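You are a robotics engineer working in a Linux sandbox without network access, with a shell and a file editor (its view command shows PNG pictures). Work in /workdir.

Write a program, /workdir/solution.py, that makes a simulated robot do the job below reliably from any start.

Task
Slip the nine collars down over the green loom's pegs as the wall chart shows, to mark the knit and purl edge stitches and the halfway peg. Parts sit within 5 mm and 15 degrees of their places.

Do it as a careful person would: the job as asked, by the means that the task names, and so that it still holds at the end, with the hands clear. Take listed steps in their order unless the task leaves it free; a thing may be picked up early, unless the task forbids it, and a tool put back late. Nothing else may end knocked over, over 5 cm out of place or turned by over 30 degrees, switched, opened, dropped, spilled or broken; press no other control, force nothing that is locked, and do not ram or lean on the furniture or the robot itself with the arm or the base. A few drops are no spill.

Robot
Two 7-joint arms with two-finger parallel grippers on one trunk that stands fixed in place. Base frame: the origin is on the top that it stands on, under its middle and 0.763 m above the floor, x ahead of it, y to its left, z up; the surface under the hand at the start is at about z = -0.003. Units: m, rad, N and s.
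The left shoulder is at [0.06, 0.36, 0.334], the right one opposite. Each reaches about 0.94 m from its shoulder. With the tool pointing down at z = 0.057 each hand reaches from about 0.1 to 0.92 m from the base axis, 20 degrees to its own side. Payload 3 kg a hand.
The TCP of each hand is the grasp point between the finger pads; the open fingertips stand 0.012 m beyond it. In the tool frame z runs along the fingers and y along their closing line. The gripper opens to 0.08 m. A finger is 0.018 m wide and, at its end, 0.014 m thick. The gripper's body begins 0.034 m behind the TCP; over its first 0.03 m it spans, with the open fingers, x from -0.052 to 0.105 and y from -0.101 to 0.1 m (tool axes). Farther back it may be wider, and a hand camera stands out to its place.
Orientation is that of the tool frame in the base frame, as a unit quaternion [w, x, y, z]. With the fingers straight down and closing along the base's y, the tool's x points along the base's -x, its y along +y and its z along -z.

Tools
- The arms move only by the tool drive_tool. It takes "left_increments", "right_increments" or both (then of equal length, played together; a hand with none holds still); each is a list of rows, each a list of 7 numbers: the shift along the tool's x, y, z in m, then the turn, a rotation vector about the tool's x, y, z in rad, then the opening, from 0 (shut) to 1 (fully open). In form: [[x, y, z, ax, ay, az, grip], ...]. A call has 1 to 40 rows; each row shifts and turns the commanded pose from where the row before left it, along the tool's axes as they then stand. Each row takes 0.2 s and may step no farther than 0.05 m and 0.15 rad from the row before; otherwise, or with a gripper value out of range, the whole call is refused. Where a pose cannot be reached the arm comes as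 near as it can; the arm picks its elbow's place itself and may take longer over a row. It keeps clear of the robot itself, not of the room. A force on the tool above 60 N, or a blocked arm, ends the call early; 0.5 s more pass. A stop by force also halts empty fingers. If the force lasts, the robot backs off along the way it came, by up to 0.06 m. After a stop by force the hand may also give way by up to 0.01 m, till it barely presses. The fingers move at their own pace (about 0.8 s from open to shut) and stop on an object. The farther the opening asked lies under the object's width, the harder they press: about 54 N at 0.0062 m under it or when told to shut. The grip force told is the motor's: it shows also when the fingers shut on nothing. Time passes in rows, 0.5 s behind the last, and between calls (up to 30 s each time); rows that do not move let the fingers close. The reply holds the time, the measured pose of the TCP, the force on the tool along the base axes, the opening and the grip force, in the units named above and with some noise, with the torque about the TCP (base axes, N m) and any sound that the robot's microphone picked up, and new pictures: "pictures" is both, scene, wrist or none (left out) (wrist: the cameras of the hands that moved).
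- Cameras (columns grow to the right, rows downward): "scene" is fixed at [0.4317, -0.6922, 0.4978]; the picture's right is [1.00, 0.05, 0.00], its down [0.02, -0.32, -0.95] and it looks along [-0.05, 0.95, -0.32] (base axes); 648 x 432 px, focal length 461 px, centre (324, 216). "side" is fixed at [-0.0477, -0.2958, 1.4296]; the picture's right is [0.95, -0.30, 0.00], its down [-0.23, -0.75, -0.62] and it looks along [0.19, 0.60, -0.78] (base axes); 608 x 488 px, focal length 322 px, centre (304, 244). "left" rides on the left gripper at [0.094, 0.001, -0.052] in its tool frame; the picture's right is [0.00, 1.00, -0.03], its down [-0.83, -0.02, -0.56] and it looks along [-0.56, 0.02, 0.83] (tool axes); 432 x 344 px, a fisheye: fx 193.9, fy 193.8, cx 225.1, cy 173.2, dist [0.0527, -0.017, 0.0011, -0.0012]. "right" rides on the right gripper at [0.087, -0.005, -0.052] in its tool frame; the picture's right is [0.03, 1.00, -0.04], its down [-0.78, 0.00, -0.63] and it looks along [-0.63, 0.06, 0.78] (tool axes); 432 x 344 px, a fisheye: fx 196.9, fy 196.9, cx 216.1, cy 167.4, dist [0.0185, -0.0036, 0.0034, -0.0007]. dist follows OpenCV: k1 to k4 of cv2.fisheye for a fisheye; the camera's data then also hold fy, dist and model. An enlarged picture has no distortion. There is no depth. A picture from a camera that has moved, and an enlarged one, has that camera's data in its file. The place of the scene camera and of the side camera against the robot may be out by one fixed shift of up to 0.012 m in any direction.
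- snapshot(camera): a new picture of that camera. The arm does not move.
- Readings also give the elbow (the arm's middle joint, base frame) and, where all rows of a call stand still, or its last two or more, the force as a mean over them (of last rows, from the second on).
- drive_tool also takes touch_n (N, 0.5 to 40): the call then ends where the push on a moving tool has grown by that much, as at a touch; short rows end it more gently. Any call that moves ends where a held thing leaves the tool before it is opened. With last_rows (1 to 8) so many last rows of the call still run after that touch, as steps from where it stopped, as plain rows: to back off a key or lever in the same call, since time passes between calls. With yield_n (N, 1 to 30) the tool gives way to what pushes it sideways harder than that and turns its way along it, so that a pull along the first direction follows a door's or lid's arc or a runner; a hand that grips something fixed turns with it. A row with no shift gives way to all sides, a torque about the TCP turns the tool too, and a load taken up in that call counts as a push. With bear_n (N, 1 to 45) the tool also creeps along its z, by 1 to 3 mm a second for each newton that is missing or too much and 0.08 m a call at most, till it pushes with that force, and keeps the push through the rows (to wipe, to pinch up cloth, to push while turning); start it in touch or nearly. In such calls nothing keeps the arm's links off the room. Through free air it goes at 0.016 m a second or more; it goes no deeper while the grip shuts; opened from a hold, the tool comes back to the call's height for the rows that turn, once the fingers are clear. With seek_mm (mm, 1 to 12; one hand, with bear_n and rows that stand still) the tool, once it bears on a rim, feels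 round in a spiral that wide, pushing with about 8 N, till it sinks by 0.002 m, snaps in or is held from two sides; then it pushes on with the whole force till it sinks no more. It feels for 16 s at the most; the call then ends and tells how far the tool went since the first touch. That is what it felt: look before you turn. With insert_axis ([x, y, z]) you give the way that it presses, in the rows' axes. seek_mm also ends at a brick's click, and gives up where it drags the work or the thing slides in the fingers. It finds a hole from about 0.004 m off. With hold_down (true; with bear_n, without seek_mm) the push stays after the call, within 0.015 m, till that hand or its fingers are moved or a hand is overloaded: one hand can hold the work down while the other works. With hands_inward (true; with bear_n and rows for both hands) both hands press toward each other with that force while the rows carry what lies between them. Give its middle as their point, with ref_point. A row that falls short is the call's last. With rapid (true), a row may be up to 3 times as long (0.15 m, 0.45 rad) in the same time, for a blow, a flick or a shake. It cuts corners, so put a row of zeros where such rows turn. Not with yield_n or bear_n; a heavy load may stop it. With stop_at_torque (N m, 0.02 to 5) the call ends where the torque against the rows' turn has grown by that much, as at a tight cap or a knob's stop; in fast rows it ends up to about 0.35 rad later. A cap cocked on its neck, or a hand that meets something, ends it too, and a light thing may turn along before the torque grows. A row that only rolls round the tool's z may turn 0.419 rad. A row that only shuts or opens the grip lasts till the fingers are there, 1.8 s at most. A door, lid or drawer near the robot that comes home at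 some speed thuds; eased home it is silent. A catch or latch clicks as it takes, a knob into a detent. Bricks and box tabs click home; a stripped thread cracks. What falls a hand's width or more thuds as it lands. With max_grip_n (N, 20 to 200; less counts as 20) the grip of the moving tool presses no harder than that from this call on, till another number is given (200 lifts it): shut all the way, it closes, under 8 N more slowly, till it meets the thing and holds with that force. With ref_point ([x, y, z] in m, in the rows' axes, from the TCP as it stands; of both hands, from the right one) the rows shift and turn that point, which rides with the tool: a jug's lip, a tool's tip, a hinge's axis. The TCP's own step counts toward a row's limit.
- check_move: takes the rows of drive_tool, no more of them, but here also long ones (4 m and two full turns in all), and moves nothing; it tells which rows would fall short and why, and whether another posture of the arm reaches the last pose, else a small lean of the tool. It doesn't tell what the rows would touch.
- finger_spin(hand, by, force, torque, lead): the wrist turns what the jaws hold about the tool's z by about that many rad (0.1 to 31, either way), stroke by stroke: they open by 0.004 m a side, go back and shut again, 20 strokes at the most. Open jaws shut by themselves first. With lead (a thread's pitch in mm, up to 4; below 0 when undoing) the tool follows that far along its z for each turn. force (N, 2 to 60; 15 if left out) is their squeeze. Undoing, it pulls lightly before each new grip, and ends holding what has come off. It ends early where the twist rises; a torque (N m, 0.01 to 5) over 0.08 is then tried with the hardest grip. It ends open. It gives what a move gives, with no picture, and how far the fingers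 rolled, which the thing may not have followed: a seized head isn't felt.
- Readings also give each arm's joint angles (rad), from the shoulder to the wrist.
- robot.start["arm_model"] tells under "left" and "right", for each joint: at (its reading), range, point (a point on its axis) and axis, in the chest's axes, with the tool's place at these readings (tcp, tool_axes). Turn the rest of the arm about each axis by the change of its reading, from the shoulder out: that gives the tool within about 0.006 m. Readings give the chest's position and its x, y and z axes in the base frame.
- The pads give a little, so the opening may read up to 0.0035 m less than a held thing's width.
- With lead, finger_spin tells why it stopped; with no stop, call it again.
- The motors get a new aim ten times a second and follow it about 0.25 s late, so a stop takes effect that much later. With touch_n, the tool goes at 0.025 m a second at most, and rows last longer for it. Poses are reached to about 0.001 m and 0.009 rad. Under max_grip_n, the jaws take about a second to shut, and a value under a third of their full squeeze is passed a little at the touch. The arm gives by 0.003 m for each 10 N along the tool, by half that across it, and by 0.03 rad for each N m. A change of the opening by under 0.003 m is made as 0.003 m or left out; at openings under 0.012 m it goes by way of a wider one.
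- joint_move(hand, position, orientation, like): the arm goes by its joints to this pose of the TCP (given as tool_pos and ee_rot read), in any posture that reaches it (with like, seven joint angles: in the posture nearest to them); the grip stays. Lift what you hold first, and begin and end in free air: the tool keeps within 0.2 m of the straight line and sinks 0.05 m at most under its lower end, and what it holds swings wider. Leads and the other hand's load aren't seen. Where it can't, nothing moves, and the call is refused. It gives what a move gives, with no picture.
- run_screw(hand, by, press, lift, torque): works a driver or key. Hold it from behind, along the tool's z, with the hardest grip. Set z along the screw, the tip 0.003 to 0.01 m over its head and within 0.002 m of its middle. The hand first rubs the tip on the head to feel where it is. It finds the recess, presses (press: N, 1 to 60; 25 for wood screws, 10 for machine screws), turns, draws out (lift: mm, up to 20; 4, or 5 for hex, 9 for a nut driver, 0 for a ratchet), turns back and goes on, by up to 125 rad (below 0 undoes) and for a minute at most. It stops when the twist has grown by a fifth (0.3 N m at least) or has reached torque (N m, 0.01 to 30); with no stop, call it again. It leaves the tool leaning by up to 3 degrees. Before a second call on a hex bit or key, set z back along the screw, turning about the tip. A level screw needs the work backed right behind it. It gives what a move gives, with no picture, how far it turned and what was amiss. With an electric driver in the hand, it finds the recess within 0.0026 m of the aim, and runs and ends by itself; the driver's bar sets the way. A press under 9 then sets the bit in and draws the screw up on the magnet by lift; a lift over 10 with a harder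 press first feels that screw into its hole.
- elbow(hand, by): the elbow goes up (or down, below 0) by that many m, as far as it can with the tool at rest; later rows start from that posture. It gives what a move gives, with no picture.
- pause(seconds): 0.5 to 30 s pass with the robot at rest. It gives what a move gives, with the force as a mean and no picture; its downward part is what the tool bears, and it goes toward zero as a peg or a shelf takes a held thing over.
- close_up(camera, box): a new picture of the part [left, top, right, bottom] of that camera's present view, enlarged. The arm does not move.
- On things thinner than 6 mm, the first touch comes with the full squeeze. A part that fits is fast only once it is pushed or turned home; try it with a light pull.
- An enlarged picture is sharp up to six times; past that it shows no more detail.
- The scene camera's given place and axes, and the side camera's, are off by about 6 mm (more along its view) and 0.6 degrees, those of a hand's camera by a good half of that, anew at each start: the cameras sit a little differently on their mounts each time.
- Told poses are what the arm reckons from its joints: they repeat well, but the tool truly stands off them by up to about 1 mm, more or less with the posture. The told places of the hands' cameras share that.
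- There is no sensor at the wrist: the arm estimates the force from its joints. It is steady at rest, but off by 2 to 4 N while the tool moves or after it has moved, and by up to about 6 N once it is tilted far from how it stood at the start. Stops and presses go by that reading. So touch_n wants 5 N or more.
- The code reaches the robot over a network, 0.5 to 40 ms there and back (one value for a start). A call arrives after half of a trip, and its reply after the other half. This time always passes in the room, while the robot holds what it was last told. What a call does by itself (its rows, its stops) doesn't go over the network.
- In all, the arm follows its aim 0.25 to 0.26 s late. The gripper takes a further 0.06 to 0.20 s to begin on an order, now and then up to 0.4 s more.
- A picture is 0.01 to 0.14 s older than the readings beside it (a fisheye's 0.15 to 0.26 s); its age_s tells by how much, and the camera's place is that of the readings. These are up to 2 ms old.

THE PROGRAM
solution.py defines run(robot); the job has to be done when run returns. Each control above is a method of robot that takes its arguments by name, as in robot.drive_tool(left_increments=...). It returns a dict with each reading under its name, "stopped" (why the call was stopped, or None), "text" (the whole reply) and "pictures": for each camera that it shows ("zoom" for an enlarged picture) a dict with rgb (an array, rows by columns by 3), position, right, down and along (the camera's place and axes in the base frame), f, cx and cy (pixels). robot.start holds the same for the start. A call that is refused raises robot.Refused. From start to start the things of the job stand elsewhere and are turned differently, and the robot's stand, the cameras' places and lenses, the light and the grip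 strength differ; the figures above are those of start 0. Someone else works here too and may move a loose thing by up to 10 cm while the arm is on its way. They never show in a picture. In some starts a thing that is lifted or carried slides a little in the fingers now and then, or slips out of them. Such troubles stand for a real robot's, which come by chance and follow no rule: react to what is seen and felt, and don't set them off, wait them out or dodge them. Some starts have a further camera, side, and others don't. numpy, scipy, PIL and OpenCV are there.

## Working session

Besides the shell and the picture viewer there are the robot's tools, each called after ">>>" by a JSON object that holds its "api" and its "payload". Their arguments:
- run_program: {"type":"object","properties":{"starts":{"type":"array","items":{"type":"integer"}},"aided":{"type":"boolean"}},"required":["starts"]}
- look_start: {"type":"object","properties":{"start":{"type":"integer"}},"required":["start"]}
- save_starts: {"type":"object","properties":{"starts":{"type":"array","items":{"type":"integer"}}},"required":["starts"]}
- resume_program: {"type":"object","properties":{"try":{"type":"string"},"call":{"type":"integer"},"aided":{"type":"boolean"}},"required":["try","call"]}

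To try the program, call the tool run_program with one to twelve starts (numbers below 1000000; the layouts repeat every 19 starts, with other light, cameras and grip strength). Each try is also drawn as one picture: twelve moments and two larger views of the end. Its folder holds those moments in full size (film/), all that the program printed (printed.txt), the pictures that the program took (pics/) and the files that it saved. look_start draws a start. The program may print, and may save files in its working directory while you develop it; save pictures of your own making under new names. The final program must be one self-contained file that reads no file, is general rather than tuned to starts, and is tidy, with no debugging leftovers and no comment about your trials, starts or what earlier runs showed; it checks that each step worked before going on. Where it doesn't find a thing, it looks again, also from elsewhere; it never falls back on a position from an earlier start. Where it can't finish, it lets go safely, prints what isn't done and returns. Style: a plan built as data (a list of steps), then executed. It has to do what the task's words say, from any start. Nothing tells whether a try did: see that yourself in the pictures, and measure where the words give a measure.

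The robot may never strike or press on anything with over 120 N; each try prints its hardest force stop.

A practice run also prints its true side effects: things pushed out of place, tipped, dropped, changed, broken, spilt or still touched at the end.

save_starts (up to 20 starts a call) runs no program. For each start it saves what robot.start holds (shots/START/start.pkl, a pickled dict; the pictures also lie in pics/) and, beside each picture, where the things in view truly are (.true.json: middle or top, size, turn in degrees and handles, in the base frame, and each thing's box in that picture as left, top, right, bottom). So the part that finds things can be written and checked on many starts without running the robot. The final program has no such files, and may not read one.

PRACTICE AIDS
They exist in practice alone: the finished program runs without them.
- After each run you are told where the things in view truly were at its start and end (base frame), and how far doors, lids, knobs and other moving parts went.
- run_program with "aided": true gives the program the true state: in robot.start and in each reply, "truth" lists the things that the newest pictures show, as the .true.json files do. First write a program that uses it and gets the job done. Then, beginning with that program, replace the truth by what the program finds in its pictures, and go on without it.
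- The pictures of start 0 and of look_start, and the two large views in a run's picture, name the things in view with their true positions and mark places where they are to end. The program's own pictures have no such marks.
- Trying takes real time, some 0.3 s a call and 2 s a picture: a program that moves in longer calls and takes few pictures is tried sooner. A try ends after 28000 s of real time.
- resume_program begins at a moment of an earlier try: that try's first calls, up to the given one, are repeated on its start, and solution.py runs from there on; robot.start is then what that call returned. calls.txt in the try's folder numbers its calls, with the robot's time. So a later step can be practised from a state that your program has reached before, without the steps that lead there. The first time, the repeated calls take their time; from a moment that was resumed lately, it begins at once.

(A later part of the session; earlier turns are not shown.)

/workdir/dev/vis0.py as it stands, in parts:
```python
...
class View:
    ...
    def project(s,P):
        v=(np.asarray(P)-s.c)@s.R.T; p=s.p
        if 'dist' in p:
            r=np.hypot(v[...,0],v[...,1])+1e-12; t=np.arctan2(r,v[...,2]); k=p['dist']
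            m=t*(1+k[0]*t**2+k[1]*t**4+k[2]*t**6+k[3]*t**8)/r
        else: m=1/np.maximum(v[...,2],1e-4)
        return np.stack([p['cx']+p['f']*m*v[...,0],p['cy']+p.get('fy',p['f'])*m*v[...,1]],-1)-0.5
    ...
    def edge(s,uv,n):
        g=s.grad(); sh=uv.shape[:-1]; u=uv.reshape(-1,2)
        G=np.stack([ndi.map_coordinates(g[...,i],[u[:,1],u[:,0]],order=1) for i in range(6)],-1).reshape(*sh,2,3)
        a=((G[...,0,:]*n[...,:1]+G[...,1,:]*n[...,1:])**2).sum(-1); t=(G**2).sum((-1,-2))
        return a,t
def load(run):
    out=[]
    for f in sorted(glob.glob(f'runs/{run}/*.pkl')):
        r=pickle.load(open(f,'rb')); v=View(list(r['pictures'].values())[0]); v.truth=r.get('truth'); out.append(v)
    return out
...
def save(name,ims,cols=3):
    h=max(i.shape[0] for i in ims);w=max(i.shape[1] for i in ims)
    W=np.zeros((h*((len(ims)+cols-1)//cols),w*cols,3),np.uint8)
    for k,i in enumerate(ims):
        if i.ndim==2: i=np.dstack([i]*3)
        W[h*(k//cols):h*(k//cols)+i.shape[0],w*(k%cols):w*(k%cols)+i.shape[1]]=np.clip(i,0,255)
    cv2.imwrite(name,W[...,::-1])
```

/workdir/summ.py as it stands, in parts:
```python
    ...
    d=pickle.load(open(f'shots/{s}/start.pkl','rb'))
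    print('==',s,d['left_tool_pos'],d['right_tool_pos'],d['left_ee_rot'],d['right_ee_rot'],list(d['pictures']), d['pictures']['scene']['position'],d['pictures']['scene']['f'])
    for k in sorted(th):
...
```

View /workdir/v/a.png

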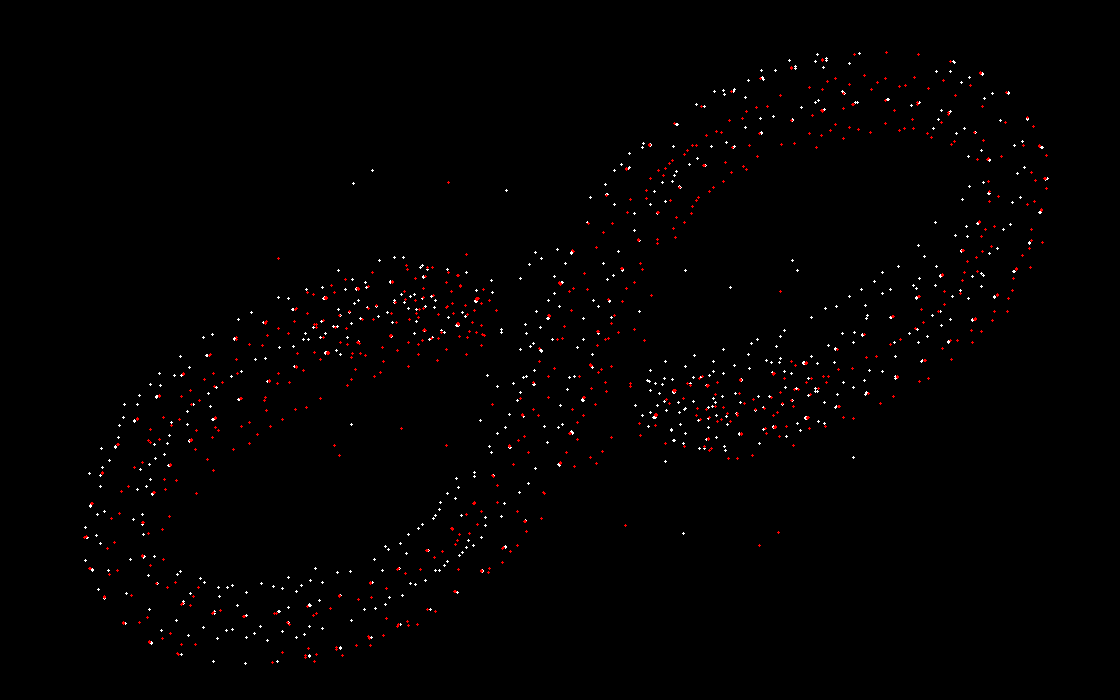

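```bash
cd /workdir; cat > dev/m3.py <<'E'
from vis0 import *
from scipy.optimize import least_squares
from scipy.spatial import cKDTree
V=load('006_start0')[5:]; D=pickle.load(open('dev/D.pkl','rb')); P=np.load('dev/P.npy')[:,:2]; x0=np.load('dev/x.npy')
vi=np.concatenate([[i]*len(d) for i,d in enumerate(D)]); UV=np.concatenate(D)
c0=np.array([.339,.183]); Q=np.r_[P-c0,c0-P]; T=cKDTree(Q); cnt=np.array([len(a) for a in T.query_ball_point(Q,0.001)])
C=[]
for i in np.argsort(-cnt):
    if cnt[i]>=2 and all(np.linalg.norm(Q[i]-c)>0.0135 for c in C):
        m=Q[T.query_ball_point(Q[i],0.001)].mean(0); C+= [m,-m]
C=np.array(C); print(len(C))
i=np.linalg.norm(C+c0-[.301,.095],axis=1).argmin(); d=np.array([0.3,-1]); chain=[C[i]]
for k in range(68):
    d=d/np.linalg.norm(d); j=np.linalg.norm(C-chain[-1]-d*0.016,axis=1).argmin(); d=C[j]-chain[-1]; chain.append(C[j])
M=np.array(chain); M=np.r_[-M[-2:],M[:-2]]
print(np.linalg.norm(np.diff(M,axis=0),axis=1)*1e3)
F=np.r_[M,-M]; dd,pi=cKDTree(F+c0).query(P); ok=(dd<0.0012)&(pi>0); print(ok.sum(),np.bincount(pi[ok]%69))
pi=pi[ok];vi=vi[ok];UV=UV[ok]; nv=len(V)
Rs=np.array([v.R for v in V]);cs=np.array([v.c for v in V]);K=np.array([[v.p['f'],v.p['cx'],v.p['cy']] for v in V])
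def res(x):
    he=x[:6];c=x[6:9];m=x[9:147].reshape(-1,2);e=x[147:].reshape(-1,6)
    X=np.c_[np.r_[m,-m],np.zeros(138)]+c
    v=np.einsum('nij,nj->ni',Rs[vi],X[pi]-cs[vi])-he[:3]-e[vi,:3]
    v=Rot.from_rotvec(he[3:]+e[vi,3:]).inv().apply(v)
    r=(K[vi,:1]*v[:,:2]/v[:,2:]+K[vi,1:]-0.5-UV)/0.25
    return np.r_[r.ravel(),(e/[3e-4,3e-4,3e-4,7e-4,7e-4,7e-4]).ravel()]
s=least_squares(res,np.r_[x0,c0,0.027,M.ravel(),np.zeros(nv*6)],loss='soft_l1',x_scale=1e-3,max_nfev=60); x=s.x
print('he',x[:6]*1e3,'c',x[6:9],'med res px',np.median(abs(s.fun[:2*len(pi)]))*.25); print((x[147:].reshape(-1,6)*1e3).std(0))
M=x[9:147].reshape(-1,2); a=np.radians(-81); M=M@np.array([[np.cos(a),-np.sin(a)],[np.sin(a),np.cos(a)]])
np.set_printoptions(precision=2); print(np.linalg.norm(np.diff(np.r_[M,-M[:1]],axis=0),axis=1)*1e3); print((M*1e3).ravel())
np.save('dev/M.npy',M); np.save('dev/he.npy',x[:9])
E
time python3 dev/m3.py
```

```text
138
[ 15.468  151.7347  17.3809  16.8203  15.8713  16.5131  16.8213  15.0863  16.9207  16.9365  16.3647  16.2861  16.0705  16.0037  15.8605  16.6331  15.2652  16.5965
  16.3309  16.195   16.095    0.     208.0289  15.468    0.      15.468   16.9189  16.7743  16.7249  16.5573  16.9657  15.384   16.8099  16.9724  15.6641  16.0431
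  16.24    15.7308  16.7228  15.1075  16.2658  16.1866  19.0795   0.     170.6582  15.468    0.      15.468   16.9189  16.7743  16.7249  16.5573  16.9657  15.384
  16.8099  16.9724  15.6641  16.0431  16.24    15.7308  16.7228  15.1075  16.2658  16.1866  19.0795   0.     170.6582  15.468 ]
246 [ 8  0 12 12 13  5  6  5  4  6  4  4  4  2  3  4  2  4  4  2  2  0  3  8  7  0  0  6 13  7 12  4  5  2  4  4  0  0  2  2  0  4  0  0  2  0  0  0  6  7  0  6  0  2  0  4
  0  4  8  5  1  2  4  0  6]
he [-1.2286  2.8208  1.1974 -0.2461 -6.7009 -2.9698] c [0.339  0.1827 0.0316] med res px 0.14246272137900462
[0.24   0.1235 0.193  0.2052 0.9699 2.0865]
[ 14.63 151.45  17.37  16.78  16.27  16.41  16.86  15.48  16.56  16.32  16.31  16.26  16.19  15.98  16.14  16.29  15.5   15.87  16.69  16.2   16.12   0.85 208.18  16.16
   0.71  14.5   16.9   16.73  17.08  16.35  17.16  15.3   16.99  16.35  15.93  16.11  16.29  15.6   16.87  14.95  15.88  15.3   20.04   0.92 170.87  15.8    0.88  15.6
  16.89  16.72  16.5   16.8   17.31  15.17  17.05  16.42  16.27  15.93  16.3   15.96  16.27  15.28  15.92  16.75  19.81   0.44 171.3   15.99   1.34]
[-39.62  35.13 -50.39  25.21  80.3  -51.32  97.65 -50.44 114.32 -48.53 130.24 -45.19 146.11 -41.02 161.99 -35.38 176.24 -29.34 190.89 -21.63 204.69 -12.92 217.61  -2.96
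 229.18   8.47 238.77  21.51 246.21  35.65 250.7   51.15 250.46  67.44 246.31  82.38 238.7   96.31 227.   108.21 213.11 116.55 197.85 121.74 198.17 122.53  50.9  -24.61
  39.61 -36.18  39.87 -35.53  51.   -26.23  67.84 -24.76  84.58 -24.63 101.63 -23.68 117.8  -21.22 134.38 -16.8  148.85 -11.84 164.42  -5.05 178.79   2.76 192.13  11.46
 204.47  21.81 214.58  34.59 221.6   48.52 223.94  65.23 219.01  79.34 208.55  91.3  194.58  97.52 175.74  90.68 176.61  91.    51.28 -25.15  39.19 -35.32  39.68 -36.06
  50.97 -25.3   67.85 -25.07  84.57 -24.82 101.04 -23.93 117.64 -21.33 134.38 -16.96 148.8  -12.24 164.37  -5.3  178.9    2.35 192.24  11.65 204.25  22.12 214.57  34.73
 221.98  48.87 224.52  64.95 219.53  79.38 209.37  91.63 193.99  98.28 175.44  91.32 175.87  91.43  50.38 -25.18  38.59 -35.98]/workdir/dev/m3.py:14: RuntimeWarning: invalid value encountered in divide
  d=d/np.linalg.norm(d); j=np.linalg.norm(C-chain[-1]-d*0.016,axis=1).argmin(); d=C[j]-chain[-1]; chain.append(C[j])

real	0m1.515s
user	0m2.713s
sys	0m0.048s
```

```bash
cd /workdir; python3 - <<'E'
s=open('dev/m3.py').read()
a=s.index("c0=np.array([.339"); b=s.index("i=np.linalg.norm(C+c0")
s=s[:a]+'''
c0=np.array([.339,.183])
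sc=np.zeros(len(P))
for i,v in enumerate(V):
    d=v.ray(D[i]); Cc=v.c+d*((0.0305-v.c[2])/d[:,2:]); a=np.cross(d,[0,0,1.]); a/=np.linalg.norm(a,axis=1,keepdims=True)
    h=np.linspace(.005,.016,6); o=[]
    for sg in(-1,1):
        X=Cc[:,None]+sg*a[:,None]*(0.0015+h*0.02)[:,None]-h[:,None]*[0,0,1]; uv=v.project(X); T=v.project(X+[0,0,1e-5])-uv; T/=np.linalg.norm(T,axis=-1,keepdims=True)
        e,t=v.edge(uv,np.stack([-T[...,1],T[...,0]],-1)); o.append(((2*e-t)/(t+.02**2)).mean(1))
    sc[vi==i]=np.min(o,0)
G=P[sc>0.25]; print(len(G))
Q=np.r_[G-c0,c0-G]; T=cKDTree(Q); cnt=np.array([len(a) for a in T.query_ball_point(Q,0.0012)])
C=[]
for i in np.argsort(-cnt):
    if all(np.linalg.norm(Q[i]-c)>0.011 for c in C):
        m=Q[T.query_ball_point(Q[i],0.0012)].mean(0); C+= [m,-m]
C=np.array(C); print(len(C))
'''+s[b:]
s=s.replace("print(np.linalg.norm(np.diff(M,axis=0),axis=1)*1e3)","g=np.linalg.norm(np.diff(M,axis=0),axis=1)*1e3; assert g.max()<19 and g.min()>11,g.round()")
open('dev/m3.py','w').write(s)
E
time python3 dev/m3.py
```

```text
421
144/workdir/dev/m3.py:25: RuntimeWarning: invalid value encountered in divide
  d=d/np.linalg.norm(d); j=np.linalg.norm(C-chain[-1]-d*0.016,axis=1).argmin(); d=C[j]-chain[-1]; chain.append(C[j])
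Traceback (most recent call last):
  File "/workdir/dev/m3.py", line 27, in <module>
    g=np.linalg.norm(np.diff(M,axis=0),axis=1)*1e3; assert g.max()<19 and g.min()>11,g.round()
                                                           ^^^^^^^^^^^^^^^^^^^^^^^^^
AssertionError: [153. 197.  17.  17.  16.  17.  17.  15.  17.  16.  16.  18.  15.  16.  17.  16.  16.  16.  16.  18.  16.  16.  16.  16.  16.  15.  17.  17.  16.  16.  16.  17.  17.
  16.  17.  18.  17.  17.  17.  17.  17.  17.  17.  17.  17.  15.  17.  16.  15.  18.  15.  16.  16.  15.  17.  16.  16.  16.  16.  17.  17.  15.  17.  17.  17.  17.
  17.  16.]

real	0m0.839s
user	0m0.814s
sys	0m0.184s
```

```bash
cd /workdir; sed -i 's/j=np.linalg.norm(C-chain\[-1\]-d\*0.016,axis=1).argmin()/j=(np.linalg.norm(C-chain[-1]-d*0.016,axis=1)+(np.linalg.norm(C-chain[-1],axis=1)<1e-3)).argmin()/' dev/m3.py; time python3 dev/m3.py
```

```text
421
144
386 [ 7 12 12 12 13  5  6  5  4  6  5  4  4  2  2  4  2  4  4  2  2  3  1  2  2  2  2  3  3  5  6  4  4  4  4  6  9  6  6  5  4  4  5  7  5  4  4  4  5  2  2  6  4  4  4  3
  5  8  8  7  6  5  6 12 13 13 13 14 15]
he [-1.8914 -3.7627  9.3435 -0.6818 -5.2944 -2.8416] c [0.3392 0.1828 0.0212] med res px 0.23483764642138283
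[0.3261 0.1806 0.4556 0.4324 1.3118 2.8729]
[16.7  16.67 17.36 16.8  16.22 16.38 16.85 15.48 16.52 15.88 15.94 16.78 15.6  15.87 16.74 16.09 15.93 15.97 15.88 16.87 16.09 16.16 16.08 15.97 16.16 16.04 16.18 16.56
 16.41 16.52 16.3  16.98 16.92 16.89 16.47 17.63 16.84 17.14 16.82 16.79 16.77 16.88 16.68 16.84 16.97 15.48 16.87 16.33 15.78 16.88 15.48 16.16 16.23 15.02 16.72 15.71
 16.16 16.04 16.26 16.15 16.91 15.32 17.09 16.84 16.75 16.55 16.92 15.7  15.25]
[  47.1   -49.17   63.69  -51.04   80.36  -51.33   97.7   -50.47  114.39  -48.54  130.26  -45.2   146.11  -41.04  161.97  -35.37  176.22  -29.3   190.83  -21.62  204.18
  -13.01  216.84   -3.32  229.06    8.17  238.04   20.94  245.51   34.94  250.79   50.83  251.18   66.92  246.47   82.13  238.82   96.15  227.62  107.39  213.33  116.37
  198.41  122.4   182.73  126.28  166.7   127.59  150.73  127.37  134.66  125.72  118.87  122.86  103.2   118.8    87.47  113.63   72.34  107.29   58.15   98.84   45.52
   88.52   32.85   77.22   21.38   64.78   11.04   51.42    2.85   37.13   -5.29   21.49  -11.65    5.9   -17.9   -10.07  -25.59  -25.03  -34.57  -39.22  -45.02  -52.33
  -56.65  -64.57  -69.46  -75.25  -83.67  -84.29  -99.17  -91.18 -113.88  -96.03 -130.33  -99.75 -146.46 -102.31 -162.22 -103.14 -179.06 -101.96 -194.06  -98.15 -208.64
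  -91.18 -219.64  -79.24 -224.32  -64.97 -221.7   -48.46 -214.43  -34.52 -204.14  -22.07 -192.09  -11.48 -178.52   -2.52 -164.36    5.24 -148.82   11.88 -134.33   16.88
 -117.8    21.24 -101.17   23.85  -84.43   24.65  -67.88   24.95  -50.96   24.94  -39.67   35.85]
real	0m2.036s
user	0m3.264s
sys	0m0.192s
```

```bash
cd /workdir; python3 - <<'E'
s=open('dev/m3.py').read()
a=s.index("F=np.r_[M,-M]")
s=s[:a]+'''
F=np.r_[M,-M]+c0; dd,pi=cKDTree(F).query(P); ok=(dd<0.002)&(pi>0); print(ok.sum(),np.bincount(pi[ok]))
pi=pi[ok];vi=vi[ok];UV=UV[ok]; nv=len(V)
Rs=np.array([v.R for v in V]);cs=np.array([v.c for v in V]);K=np.array([[v.p['f'],v.p['cx'],v.p['cy']] for v in V])
def res(x):
    he=x[:6];k=x[6:9];m=x[9:285].reshape(-1,2);e=x[285:].reshape(-1,6)
    X=np.c_[m,np.full(138,0.027)]
    v=np.einsum('nij,nj->ni',Rs[vi],X[pi]-cs[vi])-he[:3]-e[vi,:3]
    v=Rot.from_rotvec(he[3:]+e[vi,3:]).inv().apply(v)
    r=(K[vi,:1]*(1+k[0])*v[:,:2]/v[:,2:]+K[vi,1:]-0.5+k[1:]*100-UV)/0.2
    return np.r_[r.ravel(),(e/[3e-4,3e-4,3e-4,7e-4,7e-4,7e-4]).ravel(),(m-F).ravel()/0.003,k/[FS,.003,.003]]
for FS in(1e-5,0.02):
  s=least_squares(res,np.r_[x0,0,0,0,F.ravel(),np.zeros(nv*6)],loss='soft_l1',x_scale=1e-3,max_nfev=80); x=s.x
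  print('he',x[:6]*1e3,'k',x[6:9],'med res px',np.median(abs(s.fun[:2*len(pi)]))*.2,s.cost); print((x[285:].reshape(-1,6)*1e3).std(0))
  if FS<1e-3: xx=x
x=xx
M=x[9:285].reshape(-1,2); c=np.median((M[:69]+M[69:])/2,0); print(c); a=np.radians(-81); M=(M-c)@np.array([[np.cos(a),-np.sin(a)],[np.sin(a),np.cos(a)]])
np.set_printoptions(precision=1); print(np.linalg.norm(np.diff(np.r_[M,M[:1]],axis=0),axis=1).reshape(2,-1)*1e3); print(np.linalg.norm(M[:69]+M[69:],axis=1)*1e3)
np.save('dev/M.npy',M); np.save('dev/he.npy',x[:6])
'''
open('dev/m4.py','w').write(s)
E
time python3 dev/m4.py
```

```text
421
144
418 [0 6 6 6 7 2 2 2 2 2 4 4 4 2 3 2 2 2 2 2 2 3 1 2 2 2 2 2 2 4 4 2 2 2 2 4 4 1 2 2 2 2 3 4 2 2 2 2 2 1 2 3 2 2 2 2 2 4 4 4 4 3 4 6 7 7 7 6 7 7 6 6 6 6 4 4 3 4 4 4 4 2 2 2
 2 2 2 2 2 1 0 0 0 1 2 2 2 1 2 2 2 2 2 2 2 5 5 4 3 2 2 2 3 3 2 2 2 3 2 1 3 2 2 2 1 3 4 4 4 2 2 2 6 6 6 6 8 8]
he [-1.5479 -0.0807  4.9228 -0.3746 -5.2932 -2.483 ] k [0.     0.0012 0.0009] med res px 0.09883554620063251 455.5551945336004
[0.1821 0.133  0.1514 0.3453 0.4062 0.934 ]
he [-1.548  -0.088   4.8882 -0.4541 -5.2916 -2.4896] k [0.0003 0.0012 0.001 ] med res px 0.0991328803311049 455.54618689703995
[0.1824 0.1331 0.1518 0.344  0.407  0.9334]
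[0.339  0.1829]
[[17.5 16.6 17.2 16.9 16.6 16.1 16.9 15.9 16.1 16.2 16.3 16.2 16.1 15.9 16.  16.3 15.5 16.3 16.3 16.2 16.  16.1 16.  15.9 16.1 16.6 15.7 16.5 16.2 16.4 16.6 16.6 16.7
  15.8 17.3 16.9 17.2 17.3 17.1 16.7 17.1 16.8 16.8 16.8 17.1 15.6 16.7 16.7 16.2 16.2 15.6 16.2 16.3 15.3 16.7 15.9 16.  16.  16.6 15.9 16.9 15.2 17.1 16.2 16.6 17.1
  16.8 15.7 15. ]
 [16.5 16.7 17.5 16.5 16.3 16.4 16.8 15.5 16.5 15.9 16.  16.2 16.2 15.9 17.1 15.8 16.1 15.8 16.  16.  17.8 16.2 16.1 14.1 16.3 16.8 15.8 16.5 16.7 16.6 16.3 17.2 17.1
  17.1 15.4 19.2 16.7 17.1 16.7 16.9 16.4 16.9 16.6 16.6 16.8 15.2 17.  16.1 15.8 16.3 16.  15.9 16.5 14.8 16.4 15.9 16.2 16.  16.1 16.3 16.9 15.4 17.2 17.  16.9 16.4
  16.9 15.4 15.7]]
[0.3 0.8 0.6 0.3 0.7 1.1 0.7 0.7 1.2 0.7 1.1 1.3 1.3 1.1 1.1 0.9 1.6 0.5 1.3 1.6 1.9 0.5 0.3 0.2 1.9 1.7 1.5 1.4 1.4 1.1 0.7 1.  0.5 0.7 1.3 0.9 1.6 1.3 0.9 0.5 0.7 0.1
 0.3 0.3 0.4 0.6 1.  0.7 1.4 1.9 1.4 1.3 1.3 0.9 1.2 0.5 0.6 0.5 0.6 1.1 0.7 0.8 0.7 0.6 0.3 0.5 0.5 0.7 1.1]
real	0m15.899s
user	0m30.758s
sys	0m0.236s
```

```bash
cd /workdir; cat > dev/m5.py <<'E'
from vis0 import *
from scipy.optimize import least_squares
V=load('006_start0')[1:5]; he=np.load('dev/he.npy'); st=pickle.load(open('shots/0/start.pkl','rb'))
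am=st['arm_model']['right']; Rt=np.array(am['tool_axes']).T; pt=np.array(st['right_tool_pos']); c=View(st['pictures']['right'])
Rc=c.R@Rt; cc=(c.c-pt)@Rt; cc=cc+he[:3]@Rc; Rc=Rot.from_rotvec(he[3:]).as_matrix().T@Rc; print(cc)
ims=[]
for v,s,g in zip(V,(1,-1,1,-1),(.03995,.03995,.0120,.0120)):
    v.R=Rc;v.c=cc
    im=cv2.resize((255*(v.rgb/255)**.5).astype(np.uint8),None,fx=1.5,fy=1.5)
    def L(a,b,mv,name):
        a=np.array(a)*1e-3;b=np.array(b)*1e-3; P=a+np.linspace(0,1,12)[:,None]*(b-a); o=np.arange(-1.5,1.5,0.01)*1e-3
        Q=P+o[:,None,None]*np.array(mv); Q[...,1]=s*(Q[...,1]+g); uv=v.project(Q); T=uv[:,-1:]-uv[:,:1]; T/=np.linalg.norm(T,axis=-1,keepdims=True)
        e,t=v.edge(uv,np.stack([-T[...,1],T[...,0]],-1)); k=e.argmax(0); print(name,(o[k]*1e3)[[0,3,6,9,11]],end=' ')
        for q in uv[150]: cv2.circle(im,tuple(int(z*1.5) for z in q),1,(255,0,0),-1)
    L([8.75,9.4,-4.5],[8.75,9.4,8],[0,1,0],'side'); L([7,8.4,-5.9],[-7,8.4,-5.9],[0,1,0],'top'); L([7.5,2,11.6],[7.5,8.5,11.6],[0,0,1],'tip'); L([-8.75,1.5,-5.9],[-8.75,7,-5.9],[0,0,1],'rear'); print()
    ims.append(im[100:580,100:560])
save('v/a.png',ims,4)
E
python3 dev/m5.py
```

```text
[ 0.0854 -0.0052 -0.0476]
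side [0.19 0.2  0.11 0.09 0.08] top [-0.51 -0.54 -0.56 -0.51 -0.53] tip [-0.75 -0.77 -0.69 -0.61 -0.62] rear [0.72 0.68 0.57 0.53 0.51] 
side [-0.22 -0.28 -0.21 -0.21 -0.2 ] top [-0.81 -0.76 -0.76 -0.76 -0.76] tip [-0.48 -0.89 -0.76 -0.73  0.73] rear [0.69 0.64 0.59 0.54 0.56] 
side [0.25 0.26 0.22 0.27 0.26] top [-0.27 -0.31 -0.31 -0.29 -0.29] tip [-0.75 -0.69 -0.71 -0.64 -0.65] rear [0.71 0.67 0.63 0.6  0.57] 
side [-0.09 -0.12 -0.11 -0.06 -0.11] top [-0.5  -0.49 -0.49 -0.52 -0.49] tip [-0.91 -0.88 -0.19 -0.83 -0.72] rear [0.68 0.58 0.61 0.57 0.52] 
```

View /workdir/v/a.png

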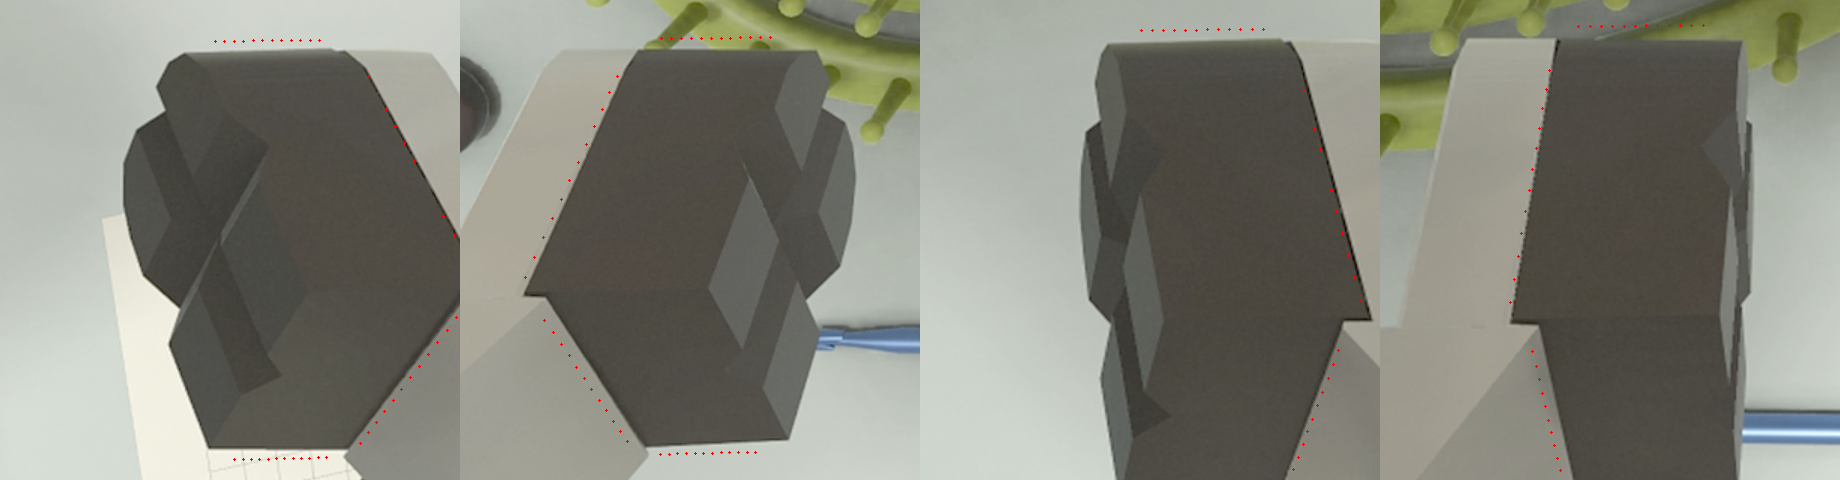

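```bash
cd /workdir; mkdir -p src; python3 - <<'E' > src/rail.txt
import numpy as np,textwrap
M=np.load('dev/M.npy'); H=(M[:69]-M[69:])/2; H[0]=-M[69]; H[21:24]=M[21:24]
k=0.516/0.544
s=', '.join('(%.1f,_%.1f)'%tuple(p) for p in H*1e3/k)
print(textwrap.fill(s,100,initial_indent='    ',subsequent_indent='    ').replace('_',' '),end='')
E
cat > src/p1_base.py <<E
"""Slip nine collars over the pegs of the serpentine loom, as the wall chart shows."""
from dataclasses import dataclass
from functools import cached_property

import cv2
import numpy as np
from scipy import ndimage, optimize
from scipy.spatial.transform import Rotation

MM = 0.001
UP = np.array([0.0, 0.0, 1.0])

# Shapes at nominal size; the scale of the set is measured on the loom.
# RAIL holds peg places 0 to 68 about the loom's middle; places 69 to 137 lie opposite them.
# Place 0 bears the arrow instead of a peg.
RAIL = MM * np.array([
$(cat src/rail.txt)])
PLACES = np.concatenate([RAIL, -RAIL])
HALF, COUNT = len(RAIL), len(PLACES)
HEAD_R, HEAD_Z, RAIL_Z = 2.5 * MM, 32.1 * MM, 10.5 * MM
COLLAR_R, MOUTH_R, BORE_R, COLLAR_H = 6 * MM, 4.2 * MM, 3 * MM, 8 * MM
STAND_SIZE, STAND_Z, PIN_Z = np.array([165, 66]) * MM, 12 * MM, 22.5 * MM

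# The fingers, in the tool frame.
FULL_GAP, TIP_Z, FINGER_HALF_WIDTH, FINGER_THICK = 80 * MM, 12.2 * MM, 9 * MM, 14.4 * MM
PAD_EDGES = MM * np.array([
    [(8.75, 9.36, -4.5), (8.75, 9.36, 8.0)], [(7.0, 7.75, -5.9), (-7.0, 7.75, -5.9)],
    [(7.5, 2.0, 10.82), (7.5, 8.5, 10.95)], [(-8.75, 1.5, -5.2), (-8.75, 7.0, -5.36)]])


class Failed(Exception):
    """A step did not work."""


# ---------------------------------------------------------------- geometry and pictures

def norm(v):
    return np.linalg.norm(v, axis=-1)


def unit(v):
    return v / (norm(v)[..., None] + 1e-12)


def heading(angle):
    return np.array([np.cos(angle), np.sin(angle), 0.0])


def at_height(point, z):
    return np.array([point[0], point[1], z])


def turn(vector):
    return Rotation.from_rotvec(vector).as_matrix()


def tool_axes(yaw, tilt=0.0):
    """Fingers down, the camera facing along yaw; tilt raises the camera's side."""
    return turn([0, 0, yaw]) @ turn([0, tilt, 0]) @ np.diag([-1.0, 1.0, -1.0])


def lattice(reach, step):
    """All offsets within +-reach along x, y and z."""
    axes = [step * np.arange(-round(r / step), round(r / step) + 1) for r in reach]
    return np.stack(np.meshgrid(*axes, indexing="ij"), -1)


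class View:
    """A picture with its camera's place and axes, and the tool pose it was taken from."""

    def __init__(self, picture, place, axes, tcp=None, tool=None):
        self.picture, self.rgb = picture, np.asarray(picture["rgb"], np.uint8)
        self.place, self.axes, self.tcp, self.tool = place, axes, tcp, tool

    def project(self, points):
        lens, v = self.picture, (points - self.place) @ self.axes.T
        if "dist" in lens:
            radius = norm(v[..., :2]) + 1e-12
            angle = np.arctan2(radius, v[..., 2])
            gain = angle * np.polyval([*lens["dist"][::-1], 1], angle ** 2) / radius
        else:
            gain = 1 / np.maximum(v[..., 2], 1e-4)
        focal = [lens["f"], lens.get("fy", lens["f"])]
        return v[..., :2] * gain[..., None] * focal + [lens["cx"] - 0.5, lens["cy"] - 0.5]

    def shows(self, points, margin=2):
        pixels = self.project(points)
        return ((pixels > margin) & (pixels < np.array(self.rgb.shape[1::-1]) - 1 - margin)).all(-1)

    @staticmethod
    def read(image, pixels):
        """The image's channels at these pixels."""
        where = np.moveaxis(pixels[..., ::-1], -1, 0)
        return np.stack([ndimage.map_coordinates(image[..., c], where, order=1, mode="nearest")
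                         for c in range(image.shape[2])], -1)

    @cached_property
    def tone(self):
        return np.log(cv2.GaussianBlur(self.rgb.astype(np.float32), (0, 0), 1.0) + 15)

    def tones(self, points):
        return self.read(self.tone, self.project(points))

    @cached_property
    def edges(self):
        """Per pixel: the colour edge's doubled direction (two channels) and its energy."""
        gx = cv2.Sobel(self.tone, -1, 1, 0, scale=1 / 8)
        gy = cv2.Sobel(self.tone, -1, 0, 1, scale=1 / 8)
        xx, yy, xy = (gx * gx).sum(-1), (gy * gy).sum(-1), (gx * gy).sum(-1)
        return np.dstack([xx - yy, 2 * xy, xx + yy])

    def trace(self, outline):
        """Pixels of an outline (points, tangents), its normals there, and these doubled."""
        points, tangents = outline
        pixels = self.project(points)
        tx, ty = unit(self.project(points + 1e-5 * tangents) - pixels).T
        return pixels, np.stack([-ty, tx], -1), np.stack([ty * ty - tx * tx, -2 * tx * ty], -1)

    def match(self, outline, shifts, slack=0):
        """How well the outline lies on edges (up to 1) when moved by each of these shifts."""
        pixels, _, doubled = self.trace(outline)
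        middle = outline[0].mean(0)
        moves = np.rint(self.project(middle + shifts) - self.project(middle)).astype(int)
        moves = np.clip(moves, -200, 200)
        low = moves.reshape(-1, 2).min(0) - slack
        size = moves.reshape(-1, 2).max(0) + slack + 1 - low
        total = np.zeros(size[::-1], np.float32)
        for corner, weights in zip(np.rint(pixels).astype(int) + low, doubled):
            u0, v0 = np.maximum(corner, 0)
            u1, v1 = np.minimum(corner + size, self.rgb.shape[1::-1])
            if u1 > u0 and v1 > v0:
                patch = self.edges[v0:v1, u0:u1]
                total[v0 - corner[1]:v1 - corner[1], u0 - corner[0]:u1 - corner[0]] += (
                    patch[..., :2] @ weights / (patch[..., 2] + 0.02 ** 2))
        total = 0.9 * ndimage.maximum_filter(total, 2 * slack + 1) + 0.1 * total
        return total[moves[..., 1] - low[1], moves[..., 0] - low[0]] / len(pixels)


def agreement(views, outline):
    """The mean match of outline(view) where it is."""
    return float(np.mean([view.match(outline(view), np.zeros((1, 3))) for view in views]))


def best_shift(views, outline, reach, step):
    """The shift that lays outline(view) on the edges of all views, and its match."""
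    shifts = lattice(reach, step).reshape(-1, 3)
    match = np.mean([view.match(outline(view), shifts, 1) for view in views], 0)
    return shifts[match.argmax()], float(match.max())


def fit_outline(views, outline, guess, spread, searches=(5, 3, 2)):
    """Adjust the parameters of outline(view, x), known to +-spread, to the nearest edges."""
    guess, spread = np.asarray(guess, float), np.asarray(spread, float)
    change = np.zeros(len(guess))
    for search in searches:
        x, rows, misses, weights = guess + change * spread, [], [], []
        steps = np.linspace(-search, search, 31)
        for view in views:
            shape = outline(view, x)
            pixels, normals, doubled = view.trace(shape)
            edges = view.read(view.edges, pixels[:, None] + steps[:, None] * normals[:, None])
            energy = np.maximum((edges[..., :2] * doubled[:, None]).sum(-1), 1e-9)
            peak = steps[(np.sqrt(energy) * np.exp(-0.5 * (steps / search) ** 2)).argmax(1)]
            energy *= abs(steps - peak[:, None]) <= 1.5
            strength = energy.max(1)
            crest = np.maximum(energy - 0.6 * strength[:, None], 0)
            misses.append(crest @ steps / crest.sum(1))
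            weights.append(view.shows(shape[0]) * strength / (strength + 0.02 ** 2))
            rows.append(np.stack([
                ((view.project(outline(view, x + 1e-3 * dx)[0]) - pixels) * normals).sum(-1) / 1e-3
                for dx in np.diag(spread)], -1))
        rows, misses, weights = map(np.concatenate, (rows, misses, weights))
        step = np.zeros(len(guess))
        for width in search * np.array([1, 0.5, 0.3, 0.3]):
            weighted = rows.T * weights / (1 + ((misses - rows @ step) / width) ** 2)
            step = np.linalg.solve(weighted @ rows + np.eye(len(guess)), weighted @ misses - change)
        change += step
    return guess + change * spread


def pad_outline(side, gap):
    """The edges of one black finger pad, in the tool frame."""
    start, span = PAD_EDGES[:, 0], PAD_EDGES[:, 1] - PAD_EDGES[:, 0]
    points = start + np.linspace(0, 1, 12)[:, None, None] * span + [0, gap / 2, 0]
    return points.reshape(-1, 3) * [1, side, 1], np.tile(unit(span), (12, 1)) * [1, side, 1]


def arc(centre, radius, first, second, angles):
    cos, sin = np.cos(angles)[:, None], np.sin(angles)[:, None]
    return centre + radius * (cos * first + sin * second), cos * second - sin * first


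def joined(parts):
    return tuple(map(np.concatenate, zip(*parts)))


def peg_outline(view, head, scale, stem=True):
    """The silhouette of a peg's ball head and, if wanted, of its tapered stem."""
    sight = unit(head - view.place)
    across = unit(np.cross(sight, UP))
    parts = [arc(head, HEAD_R * scale, across, np.cross(across, sight),
                 np.linspace(-0.6, np.pi + 0.6, 18 if stem else 40))]
    if stem:
        depth = np.linspace(5, 17, 6)[:, None] * MM
        parts += [(head + scale * (side * (1.55 * MM + 0.025 * depth) * across - depth * UP),
                   np.tile(UP, (6, 1))) for side in (-1, 1)]
    return joined(parts)


def collar_outline(view, centre, axis, scale):
    """The visible edges of a collar: near face with its hole, both flanks and the far rim."""
    eye = view.place - centre
    axis = axis if axis @ eye > 0 else -axis
    radial = eye - (eye @ axis) * axis
    near = unit(radial)
    across = np.cross(axis, near)
    radius, half = COLLAR_R * scale, COLLAR_H * scale / 2 * axis
    limit = np.arccos(min(radius / norm(radial), 0.5))
    circle = np.linspace(0, 2 * np.pi, 40, endpoint=False)
    parts = [arc(centre + half, radius, near, across, circle),
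             arc(centre + half, MOUTH_R * scale, near, across, circle[::2]),
             arc(centre - half, radius, near, across, np.linspace(-limit, limit, 18))]
    for flank in arc(centre, radius, near, across, np.array([-limit, limit]))[0]:
        parts.append((flank + np.linspace(-0.8, 0.8, 7)[:, None] * half, np.tile(axis, (7, 1))))
    return joined(parts)

E
cat > src/p2_arm.py <<'E'

# ---------------------------------------------------------------- arms

class Arm:
    """One arm with its gripper and hand camera."""

    def __init__(self, robot, name):
        self.robot, self.name, self.reading = robot, name, robot.start
        self.side = 1 if name == "left" else -1
        self.shoulder = np.add(robot.start["arm_model"][name]["point"][0],
                               robot.start["chest position"])
        self.aim, self.aim_axes, self.aim_samples = self.tcp, self.axes, 1
        self.yaw = float(np.arctan2(-self.axes[1, 0], -self.axes[0, 0]))
        self.tilt, self.opening, self.resting = 0.0, FULL_GAP, True
        self.lens = robot.start["pictures"][name]
        self.told_place = (self.lens["position"] - self.tcp) @ self.axes
        self.told_axes = self.camera_axes(self.lens) @ self.axes
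        self.eye_place, self.eye_axes, self.calibrated = self.told_place, self.told_axes, False

    @staticmethod
    def camera_axes(picture):
        return Rotation.from_matrix([picture[k] for k in ("right", "down", "along")]).as_matrix()

    @property
    def tcp(self):
        return np.array(self.reading[self.name + "_tool_pos"])

    @property
    def axes(self):
        return Rotation.from_quat(np.roll(self.reading[self.name + "_ee_rot"], -1)).as_matrix()

    @property
    def gap(self):
        return self.reading[self.name + "_finger_gap"]

    def bearing(self, point):
        return float(np.arctan2(point[1] - self.shoulder[1], point[0] - self.shoulder[0]))

    def rows(self, waypoints, pace):
        """Rows of drive_tool through waypoints (tcp, yaw, tilt) from the commanded pose."""
        rows, place, axes = [], self.aim, self.aim_axes
        start = np.array([*self.aim, self.yaw, self.tilt])
        for tcp, yaw, tilt in waypoints:
            end = np.array([*tcp, yaw, tilt])
            count = int(max(norm((end - start)[:3]) / pace, norm((end - start)[3:]) / 0.11)) + 1
            for pose in np.linspace(start, end, count + 1)[1:]:
                spin = Rotation.from_matrix(axes.T @ tool_axes(*pose[3:])).as_rotvec()
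                spin *= min(1.0, 0.145 / (norm(spin) + 1e-12))
                rows.append(np.r_[(pose[:3] - place) @ axes, spin, self.opening / FULL_GAP].tolist())
                place, axes = pose[:3], axes @ turn(spin)
            start = end
        return rows, axes

    def follow(self, waypoints, pace=0.03, **options):
        """Drive through the waypoints; returns why the arm stopped short, or None."""
        rows, axes = self.rows(waypoints, pace)
        begun = self.yaw
        for first in range(0, len(rows), 40):
            self.reading = self.robot.drive_tool(
                **{self.name + "_increments": rows[first:first + 40]}, **options)
            if self.reading["stopped"]:
                break
        self.aim, self.yaw, self.tilt = waypoints[-1]
        self.aim_axes, self.resting = axes, False
        askew = Rotation.from_matrix(axes.T @ self.axes).magnitude()
        if self.reading["stopped"] or norm(self.tcp - self.aim) > 5 * MM or askew > 0.05:
            stopped = self.reading["stopped"] or "the arm fell short"
            self.take_aim_from_reading((begun + self.yaw) / 2)
            return stopped
        return None

    def take_aim_from_reading(self, rough_yaw):
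        self.aim, self.aim_axes, self.aim_samples = self.tcp, self.axes, 0
        yaw = np.arctan2(-self.axes[0, 1], self.axes[1, 1])
        self.yaw = rough_yaw + (yaw - rough_yaw + np.pi) % (2 * np.pi) - np.pi
        self.tilt = float(np.arcsin(self.axes[2, 0]))

    def move(self, tcp, yaw=None, tilt=0.0, **options):
        return self.follow([(np.array(tcp), self.yaw if yaw is None else yaw, tilt)], **options)

    def rest(self):
        """Let the arm settle, and learn from the reading where it is commanded to be."""
        if not self.resting:
            self.reading, self.resting = self.robot.pause(seconds=0.6), True
            self.aim_samples = min(self.aim_samples + 1, 5)
            askew = Rotation.from_matrix(self.aim_axes.T @ self.axes).as_rotvec()
            self.aim = self.aim + (self.tcp - self.aim) / self.aim_samples
            self.aim_axes = self.aim_axes @ turn(askew / self.aim_samples)

    def grip(self, opening):
        self.opening = opening
        rows = [[0.0] * 6 + [opening / FULL_GAP]] * 3
        self.reading = self.robot.drive_tool(**{self.name + "_increments": rows}, max_grip_n=25)

    def view_of(self, picture):
        tool = self.camera_axes(picture).T @ self.told_axes
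        tcp = picture["position"] - tool @ self.told_place
        return View(picture, tcp + tool @ self.eye_place, self.eye_axes @ tool.T, tcp, tool)

    def snapshot(self):
        self.rest()
        return self.view_of(self.robot.snapshot(camera=self.name)["pictures"][self.name])

    def look(self, point, radius):
        """An enlarged view of what lies within radius of the point."""
        self.rest()
        camera = View(self.lens, self.tcp + self.axes @ self.eye_place, self.eye_axes @ self.axes.T)
        half = int(np.clip(self.lens["f"] * np.arctan2(radius, norm(point - camera.place)), 24, 150))
        middle = np.clip(camera.project(point), half, np.array(camera.rgb.shape[1::-1]) - half)
        box = [int(v) for v in (*(middle - half), *(middle + half))]
        return self.view_of(self.robot.close_up(camera=self.name, box=box)["pictures"]["zoom"])

    def tcp_for_eye(self, place, yaw, tilt=0.0):
        return place - tool_axes(yaw, tilt) @ self.eye_place

    def calibrate(self):
        """Correct the camera's mounting by where it sees the open finger pads."""
        pads = [pad_outline(side, FULL_GAP - 0.1 * MM) for side in (1, -1)]
        pictures = [self.look(self.tcp + self.axes @ pad[0].mean(0), 21 * MM).picture for pad in pads]
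        self.eye_place, self.eye_axes, match = fit_mounting(
            pictures, pads, self.told_place, self.told_axes)
        self.calibrated = match > 0.6


def fit_mounting(pictures, pads, place, axes):
    """The camera's place and axes in the tool frame that explain pictures of the two pads."""
    views = {View(picture, place, axes): pad for picture, pad in zip(pictures, pads)}

    def outline(view, x):
        points, tangents = views[view]
        return points @ turn(x[3:]).T + x[:3], tangents

    shift, _ = best_shift(views, views.get, [9 * MM] * 3, 0.25 * MM)
    x = fit_outline(views, outline, [*shift, 0, 0, 0], [2 * MM] * 3 + [0.003] * 3)
    match = min(agreement([view], lambda v: outline(v, x)) for view in views)
    return (place - x[:3]) @ turn(x[3:]), axes @ turn(x[3:]), match

E
cat src/p1_base.py src/p2_arm.py - > solution.py <<'E'
import pickle
def run(robot):
    D={}
    def keep(k,v): D.setdefault(k,[]).append((v.picture,v.place,v.axes,v.tcp,v.tool))
    L,R=Arm(robot,'left'),Arm(robot,'right')
    lo=[t for t in robot.start['truth'] if 'knitting loom' in t['name']][0]; c=np.array(lo['centre']); k=lo['size'][0]/.544; z=lo['foot_top_z'][0]
    D['loom']=lo
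    for a,o in((L,R),(R,L)):
        o.move([0.38,0.48*o.side,0.33],0)
        s=a.move([0.39,0.12,0.28],0,0.5)
        ol=a.look
        def look(p,r):
            v=ol(p,r); keep('pad'+a.name,v); return v
        a.look=look; a.calibrate(); a.look=ol
        D['told'+a.name]=(a.told_place,a.told_axes)
        if s or not a.calibrated: print(a.name,s,a.calibrated)
        r=robot.snapshot(camera=a.name); D['truth']=r['truth']; keep('over'+a.name,a.view_of(r['pictures'][a.name]))
        m=np.mean([t['centre'] for t in r['truth'] if 'collar' in t['name']],0)
        yaw=a.bearing(m)*0.5
        a.move(a.tcp_for_eye(at_height(m,0.2),yaw,0.4),yaw,0.4)
        for dy in(-.07,.07): keep('tile'+a.name,a.look(m+[0,dy,0],0.08))
        for e in(0,69):
            P=c+turn([0,0,np.radians(lo['yaw'])])@at_height(k*PLACES[np.arange(e-5,e+5)].mean(0),0.01)
            yaw=a.bearing(P)
            for d in(-1,1):
                a.move(at_height(P+0.025*heading(yaw)+0.03*d*heading(yaw+np.pi/2),z+0.085),yaw)
                keep(f'end{e}'+a.name,a.look(P,0.055))
        if a is L:
            a.move([0.45,c[1],0.3],0,0); a.move([0.5,c[1],0.36],0,-1.0); keep('chart',a.snapshot());keep('chart',a.look(np.array([0.8,c[1],0.3]),0.3)); a.move([0.45,c[1],0.3],0,0)
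        else: a.move(at_height(a.aim,0.25))
    D['check']=[robot.check_move(right_increments=[[-d,0,0,0,0,0,1]]) for d in(0.01,0.9)]
    pickle.dump(D,open('data.pkl','wb'))
E
```

```text
(no output)
```

>>> {"api": "run_program", "payload": {"starts": [9,8], "aided": true}}

```text
start 9: the program ran to its end; ended at 55 s after 53 calls; force stops 0; side effects: none; picture: runs/007_start9/film.png
truly, at the start (base frame, m): serpentine knitting loom middle [0.335, 0.245, 0.009], turned -81.0 degrees; knit peg collar middle [0.201, 0.142, 0.008], turned -64.0 degrees; purl peg collar middle [0.254, 0.071, 0.008], turned 17.0 degrees; knit peg collar middle [0.232, 0.145, 0.008], turned 128.0 degrees; purl peg collar middle [0.207, 0.054, 0.008], turned 156.0 degrees; knit peg collar middle [0.216, 0.079, 0.008], turned 124.0 degrees; purl peg collar middle [0.247, 0.105, 0.008], turned 112.0 degrees; knit peg collar middle [0.191, 0.198, 0.008], turned 121.0 degrees; purl peg collar middle [0.161, 0.162, -0.003], turned -78.0 degrees; halfway peg collar middle [0.19, 0.115, 0.008], turned 48.0 degrees; lamp key middle [0.472, -0.054, 0.004], slid to -0.0 (shut 0.0, open 0.001); bead jar lid middle [0.719, 0.003, 0.08], turned -82.0 degrees; lamp remote middle [0.475, -0.05, -0.003], turned -132.0 degrees; spot key middle [0.458, -0.07, 0.004], slid to -0.0 (shut 0.0, open 0.001); bead jar middle [0.719, 0.003, 0.037], turned -82.0 degrees; crochet hook middle [0.569, 0.191, -0.006], turned -82.0 degrees
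truly, at the end (base frame, m): serpentine knitting loom middle [0.335, 0.245, 0.009], turned -81.0 degrees; pencil middle [0.598, 0.315, -0.005], turned 11.0 degrees; loom hook middle [0.215, 0.593, -0.003], turned 31.0 degrees; pattern sheet middle [0.597, 0.458, -0.009], its own corners [[0.502, 0.544, -0.009], [0.549, 0.339, -0.009], [0.693, 0.372, -0.009], [0.646, 0.577, -0.009]], 100% lying open; collar stand middle [0.22, 0.125, 0.003], turned -77.0 degrees; crochet hook middle [0.569, 0.191, -0.006], turned -82.0 degrees; yarn needle middle [0.214, 0.659, -0.007], turned 53.0 degrees; crochet hook middle [0.623, 0.176, -0.005], turned -92.0 degrees; hook pot middle [0.692, 0.242, 0.042], turned -78.0 degrees; reset key middle [0.109, 0.678, 0.009], slid to -0.0 (shut 0.0, open 0.001); row counter middle [0.128, 0.699, -0.001], turned -68.0 degrees; count key middle [0.114, 0.701, 0.009], slid to -0.0 (shut 0.0, open 0.001); lamp remote middle [0.475, -0.05, -0.003], turned -132.0 degrees
truly, parts that move: lamp key slides from 0 (shut) to 1 (open) mm: -0 at the start, -0 to -0 on the way, -0 at the end; spot key slides from 0 (shut) to 1 (open) mm: -0 at the start, -0 to -0 on the way, -0 at the end; yarn scale tare button slides from 0 (shut) to 2 (open) mm: -0 at the start, -0 to -0 on the way, -0 at the end; reset key slides from 0 (shut) to 1 (open) mm: -0 at the start, -0 to -0 on the way, -0 at the end; count key slides from 0 (shut) to 1 (open) mm: -0 at the start, -0 to -0 on the way, -0 at the end

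start 8: the program ran to its end; ended at 53 s after 53 calls; force stops 0; side effects: none; picture: runs/007_start8/film.png
truly, at the start (base frame, m): serpentine knitting loom middle [0.38, 0.098, 0.007], turned -91.0 degrees; bead jar lid middle [0.653, -0.223, 0.079], turned -95.0 degrees; pattern sheet middle [0.637, 0.236, -0.01], its own corners [[0.558, 0.337, -0.01], [0.569, 0.128, -0.009], [0.717, 0.135, -0.01], [0.706, 0.345, -0.01]], 100% lying open; bead jar middle [0.653, -0.223, 0.037], turned -95.0 degrees; pencil middle [0.652, 0.07, -0.006], turned 17.0 degrees; hook pot middle [0.674, 0.001, 0.038], turned -77.0 degrees; notions dish middle [0.71, -0.108, 0.007], turned -84.0 degrees; lamp key middle [0.48, -0.231, 0.003], slid to -0.0 (shut 0.0, open 0.001); lamp remote middle [0.483, -0.227, -0.004], turned -142.0 degrees; crochet hook middle [0.545, -0.05, -0.007], turned -86.0 degrees; crochet hook middle [0.609, -0.054, -0.006], turned -87.0 degrees; leftover yarn middle [0.602, -0.368, 0.009]; spot key middle [0.463, -0.244, 0.003], slid to -0.0 (shut 0.0, open 0.001); coil stitch marker middle [0.326, 0.016, 0.002], turned -91.0 degrees; winder spindle middle [0.638, -0.559, 0.071], turned to 0.0 degrees (shut 0.0, open 360.0); loom hook middle [0.271, 0.421, -0.004], turned 41.0 degrees
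truly, at the end (base frame, m): serpentine knitting loom middle [0.38, 0.098, 0.007], turned -91.0 degrees; coil stitch marker middle [0.326, 0.016, 0.002], turned -91.0 degrees; pattern sheet middle [0.637, 0.236, -0.01], its own corners [[0.558, 0.337, -0.01], [0.569, 0.128, -0.009], [0.717, 0.135, -0.01], [0.706, 0.345, -0.01]], 100% lying open; loom hook middle [0.271, 0.421, -0.004], turned 41.0 degrees; yarn needle middle [0.265, 0.477, -0.008], turned 5.0 degrees; row counter middle [0.285, 0.582, -0.002], turned -63.0 degrees; pencil middle [0.652, 0.07, -0.006], turned 17.0 degrees; crochet hook middle [0.545, -0.05, -0.007], turned -86.0 degrees; hook pot middle [0.674, 0.001, 0.038], turned -77.0 degrees; collar stand middle [0.207, -0.037, 0.001], turned -89.0 degrees; crochet hook middle [0.609, -0.054, -0.006], turned -87.0 degrees; notions box lid middle [0.268, 0.733, 0.021], turned to -0.0 degrees (shut 0.0, open 115.0); notions box middle [0.269, 0.733, 0.004], turned -91.0 degrees
truly, parts that move: lamp key slides from 0 (shut) to 1 (open) mm: -0 at the start, -0 to -0 on the way, -0 at the end; spot key slides from 0 (shut) to 1 (open) mm: -0 at the start, -0 to -0 on the way, -0 at the end; winder spindle turns from 0 (shut) to 360 (open) degrees: 0 at the start, 0 to 0 on the way, 0 at the end; winder crank turns from 0 (shut) to 360 (open) degrees: 0 at the start, 0 to 0 on the way, 0 at the end; count key slides from 0 (shut) to 1 (open) mm: -0 at the start, -0 to -0 on the way, -0 at the end; notions box lid turns from 0 (shut) to 115 (open) degrees: -0 at the start, -0 to -0 on the way, -0 at the end
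```

```bash
cd /workdir; ls runs
```

```text
002_start1
003_start0
004_start0
005_start0
006_start0
007_start8
007_start9
```

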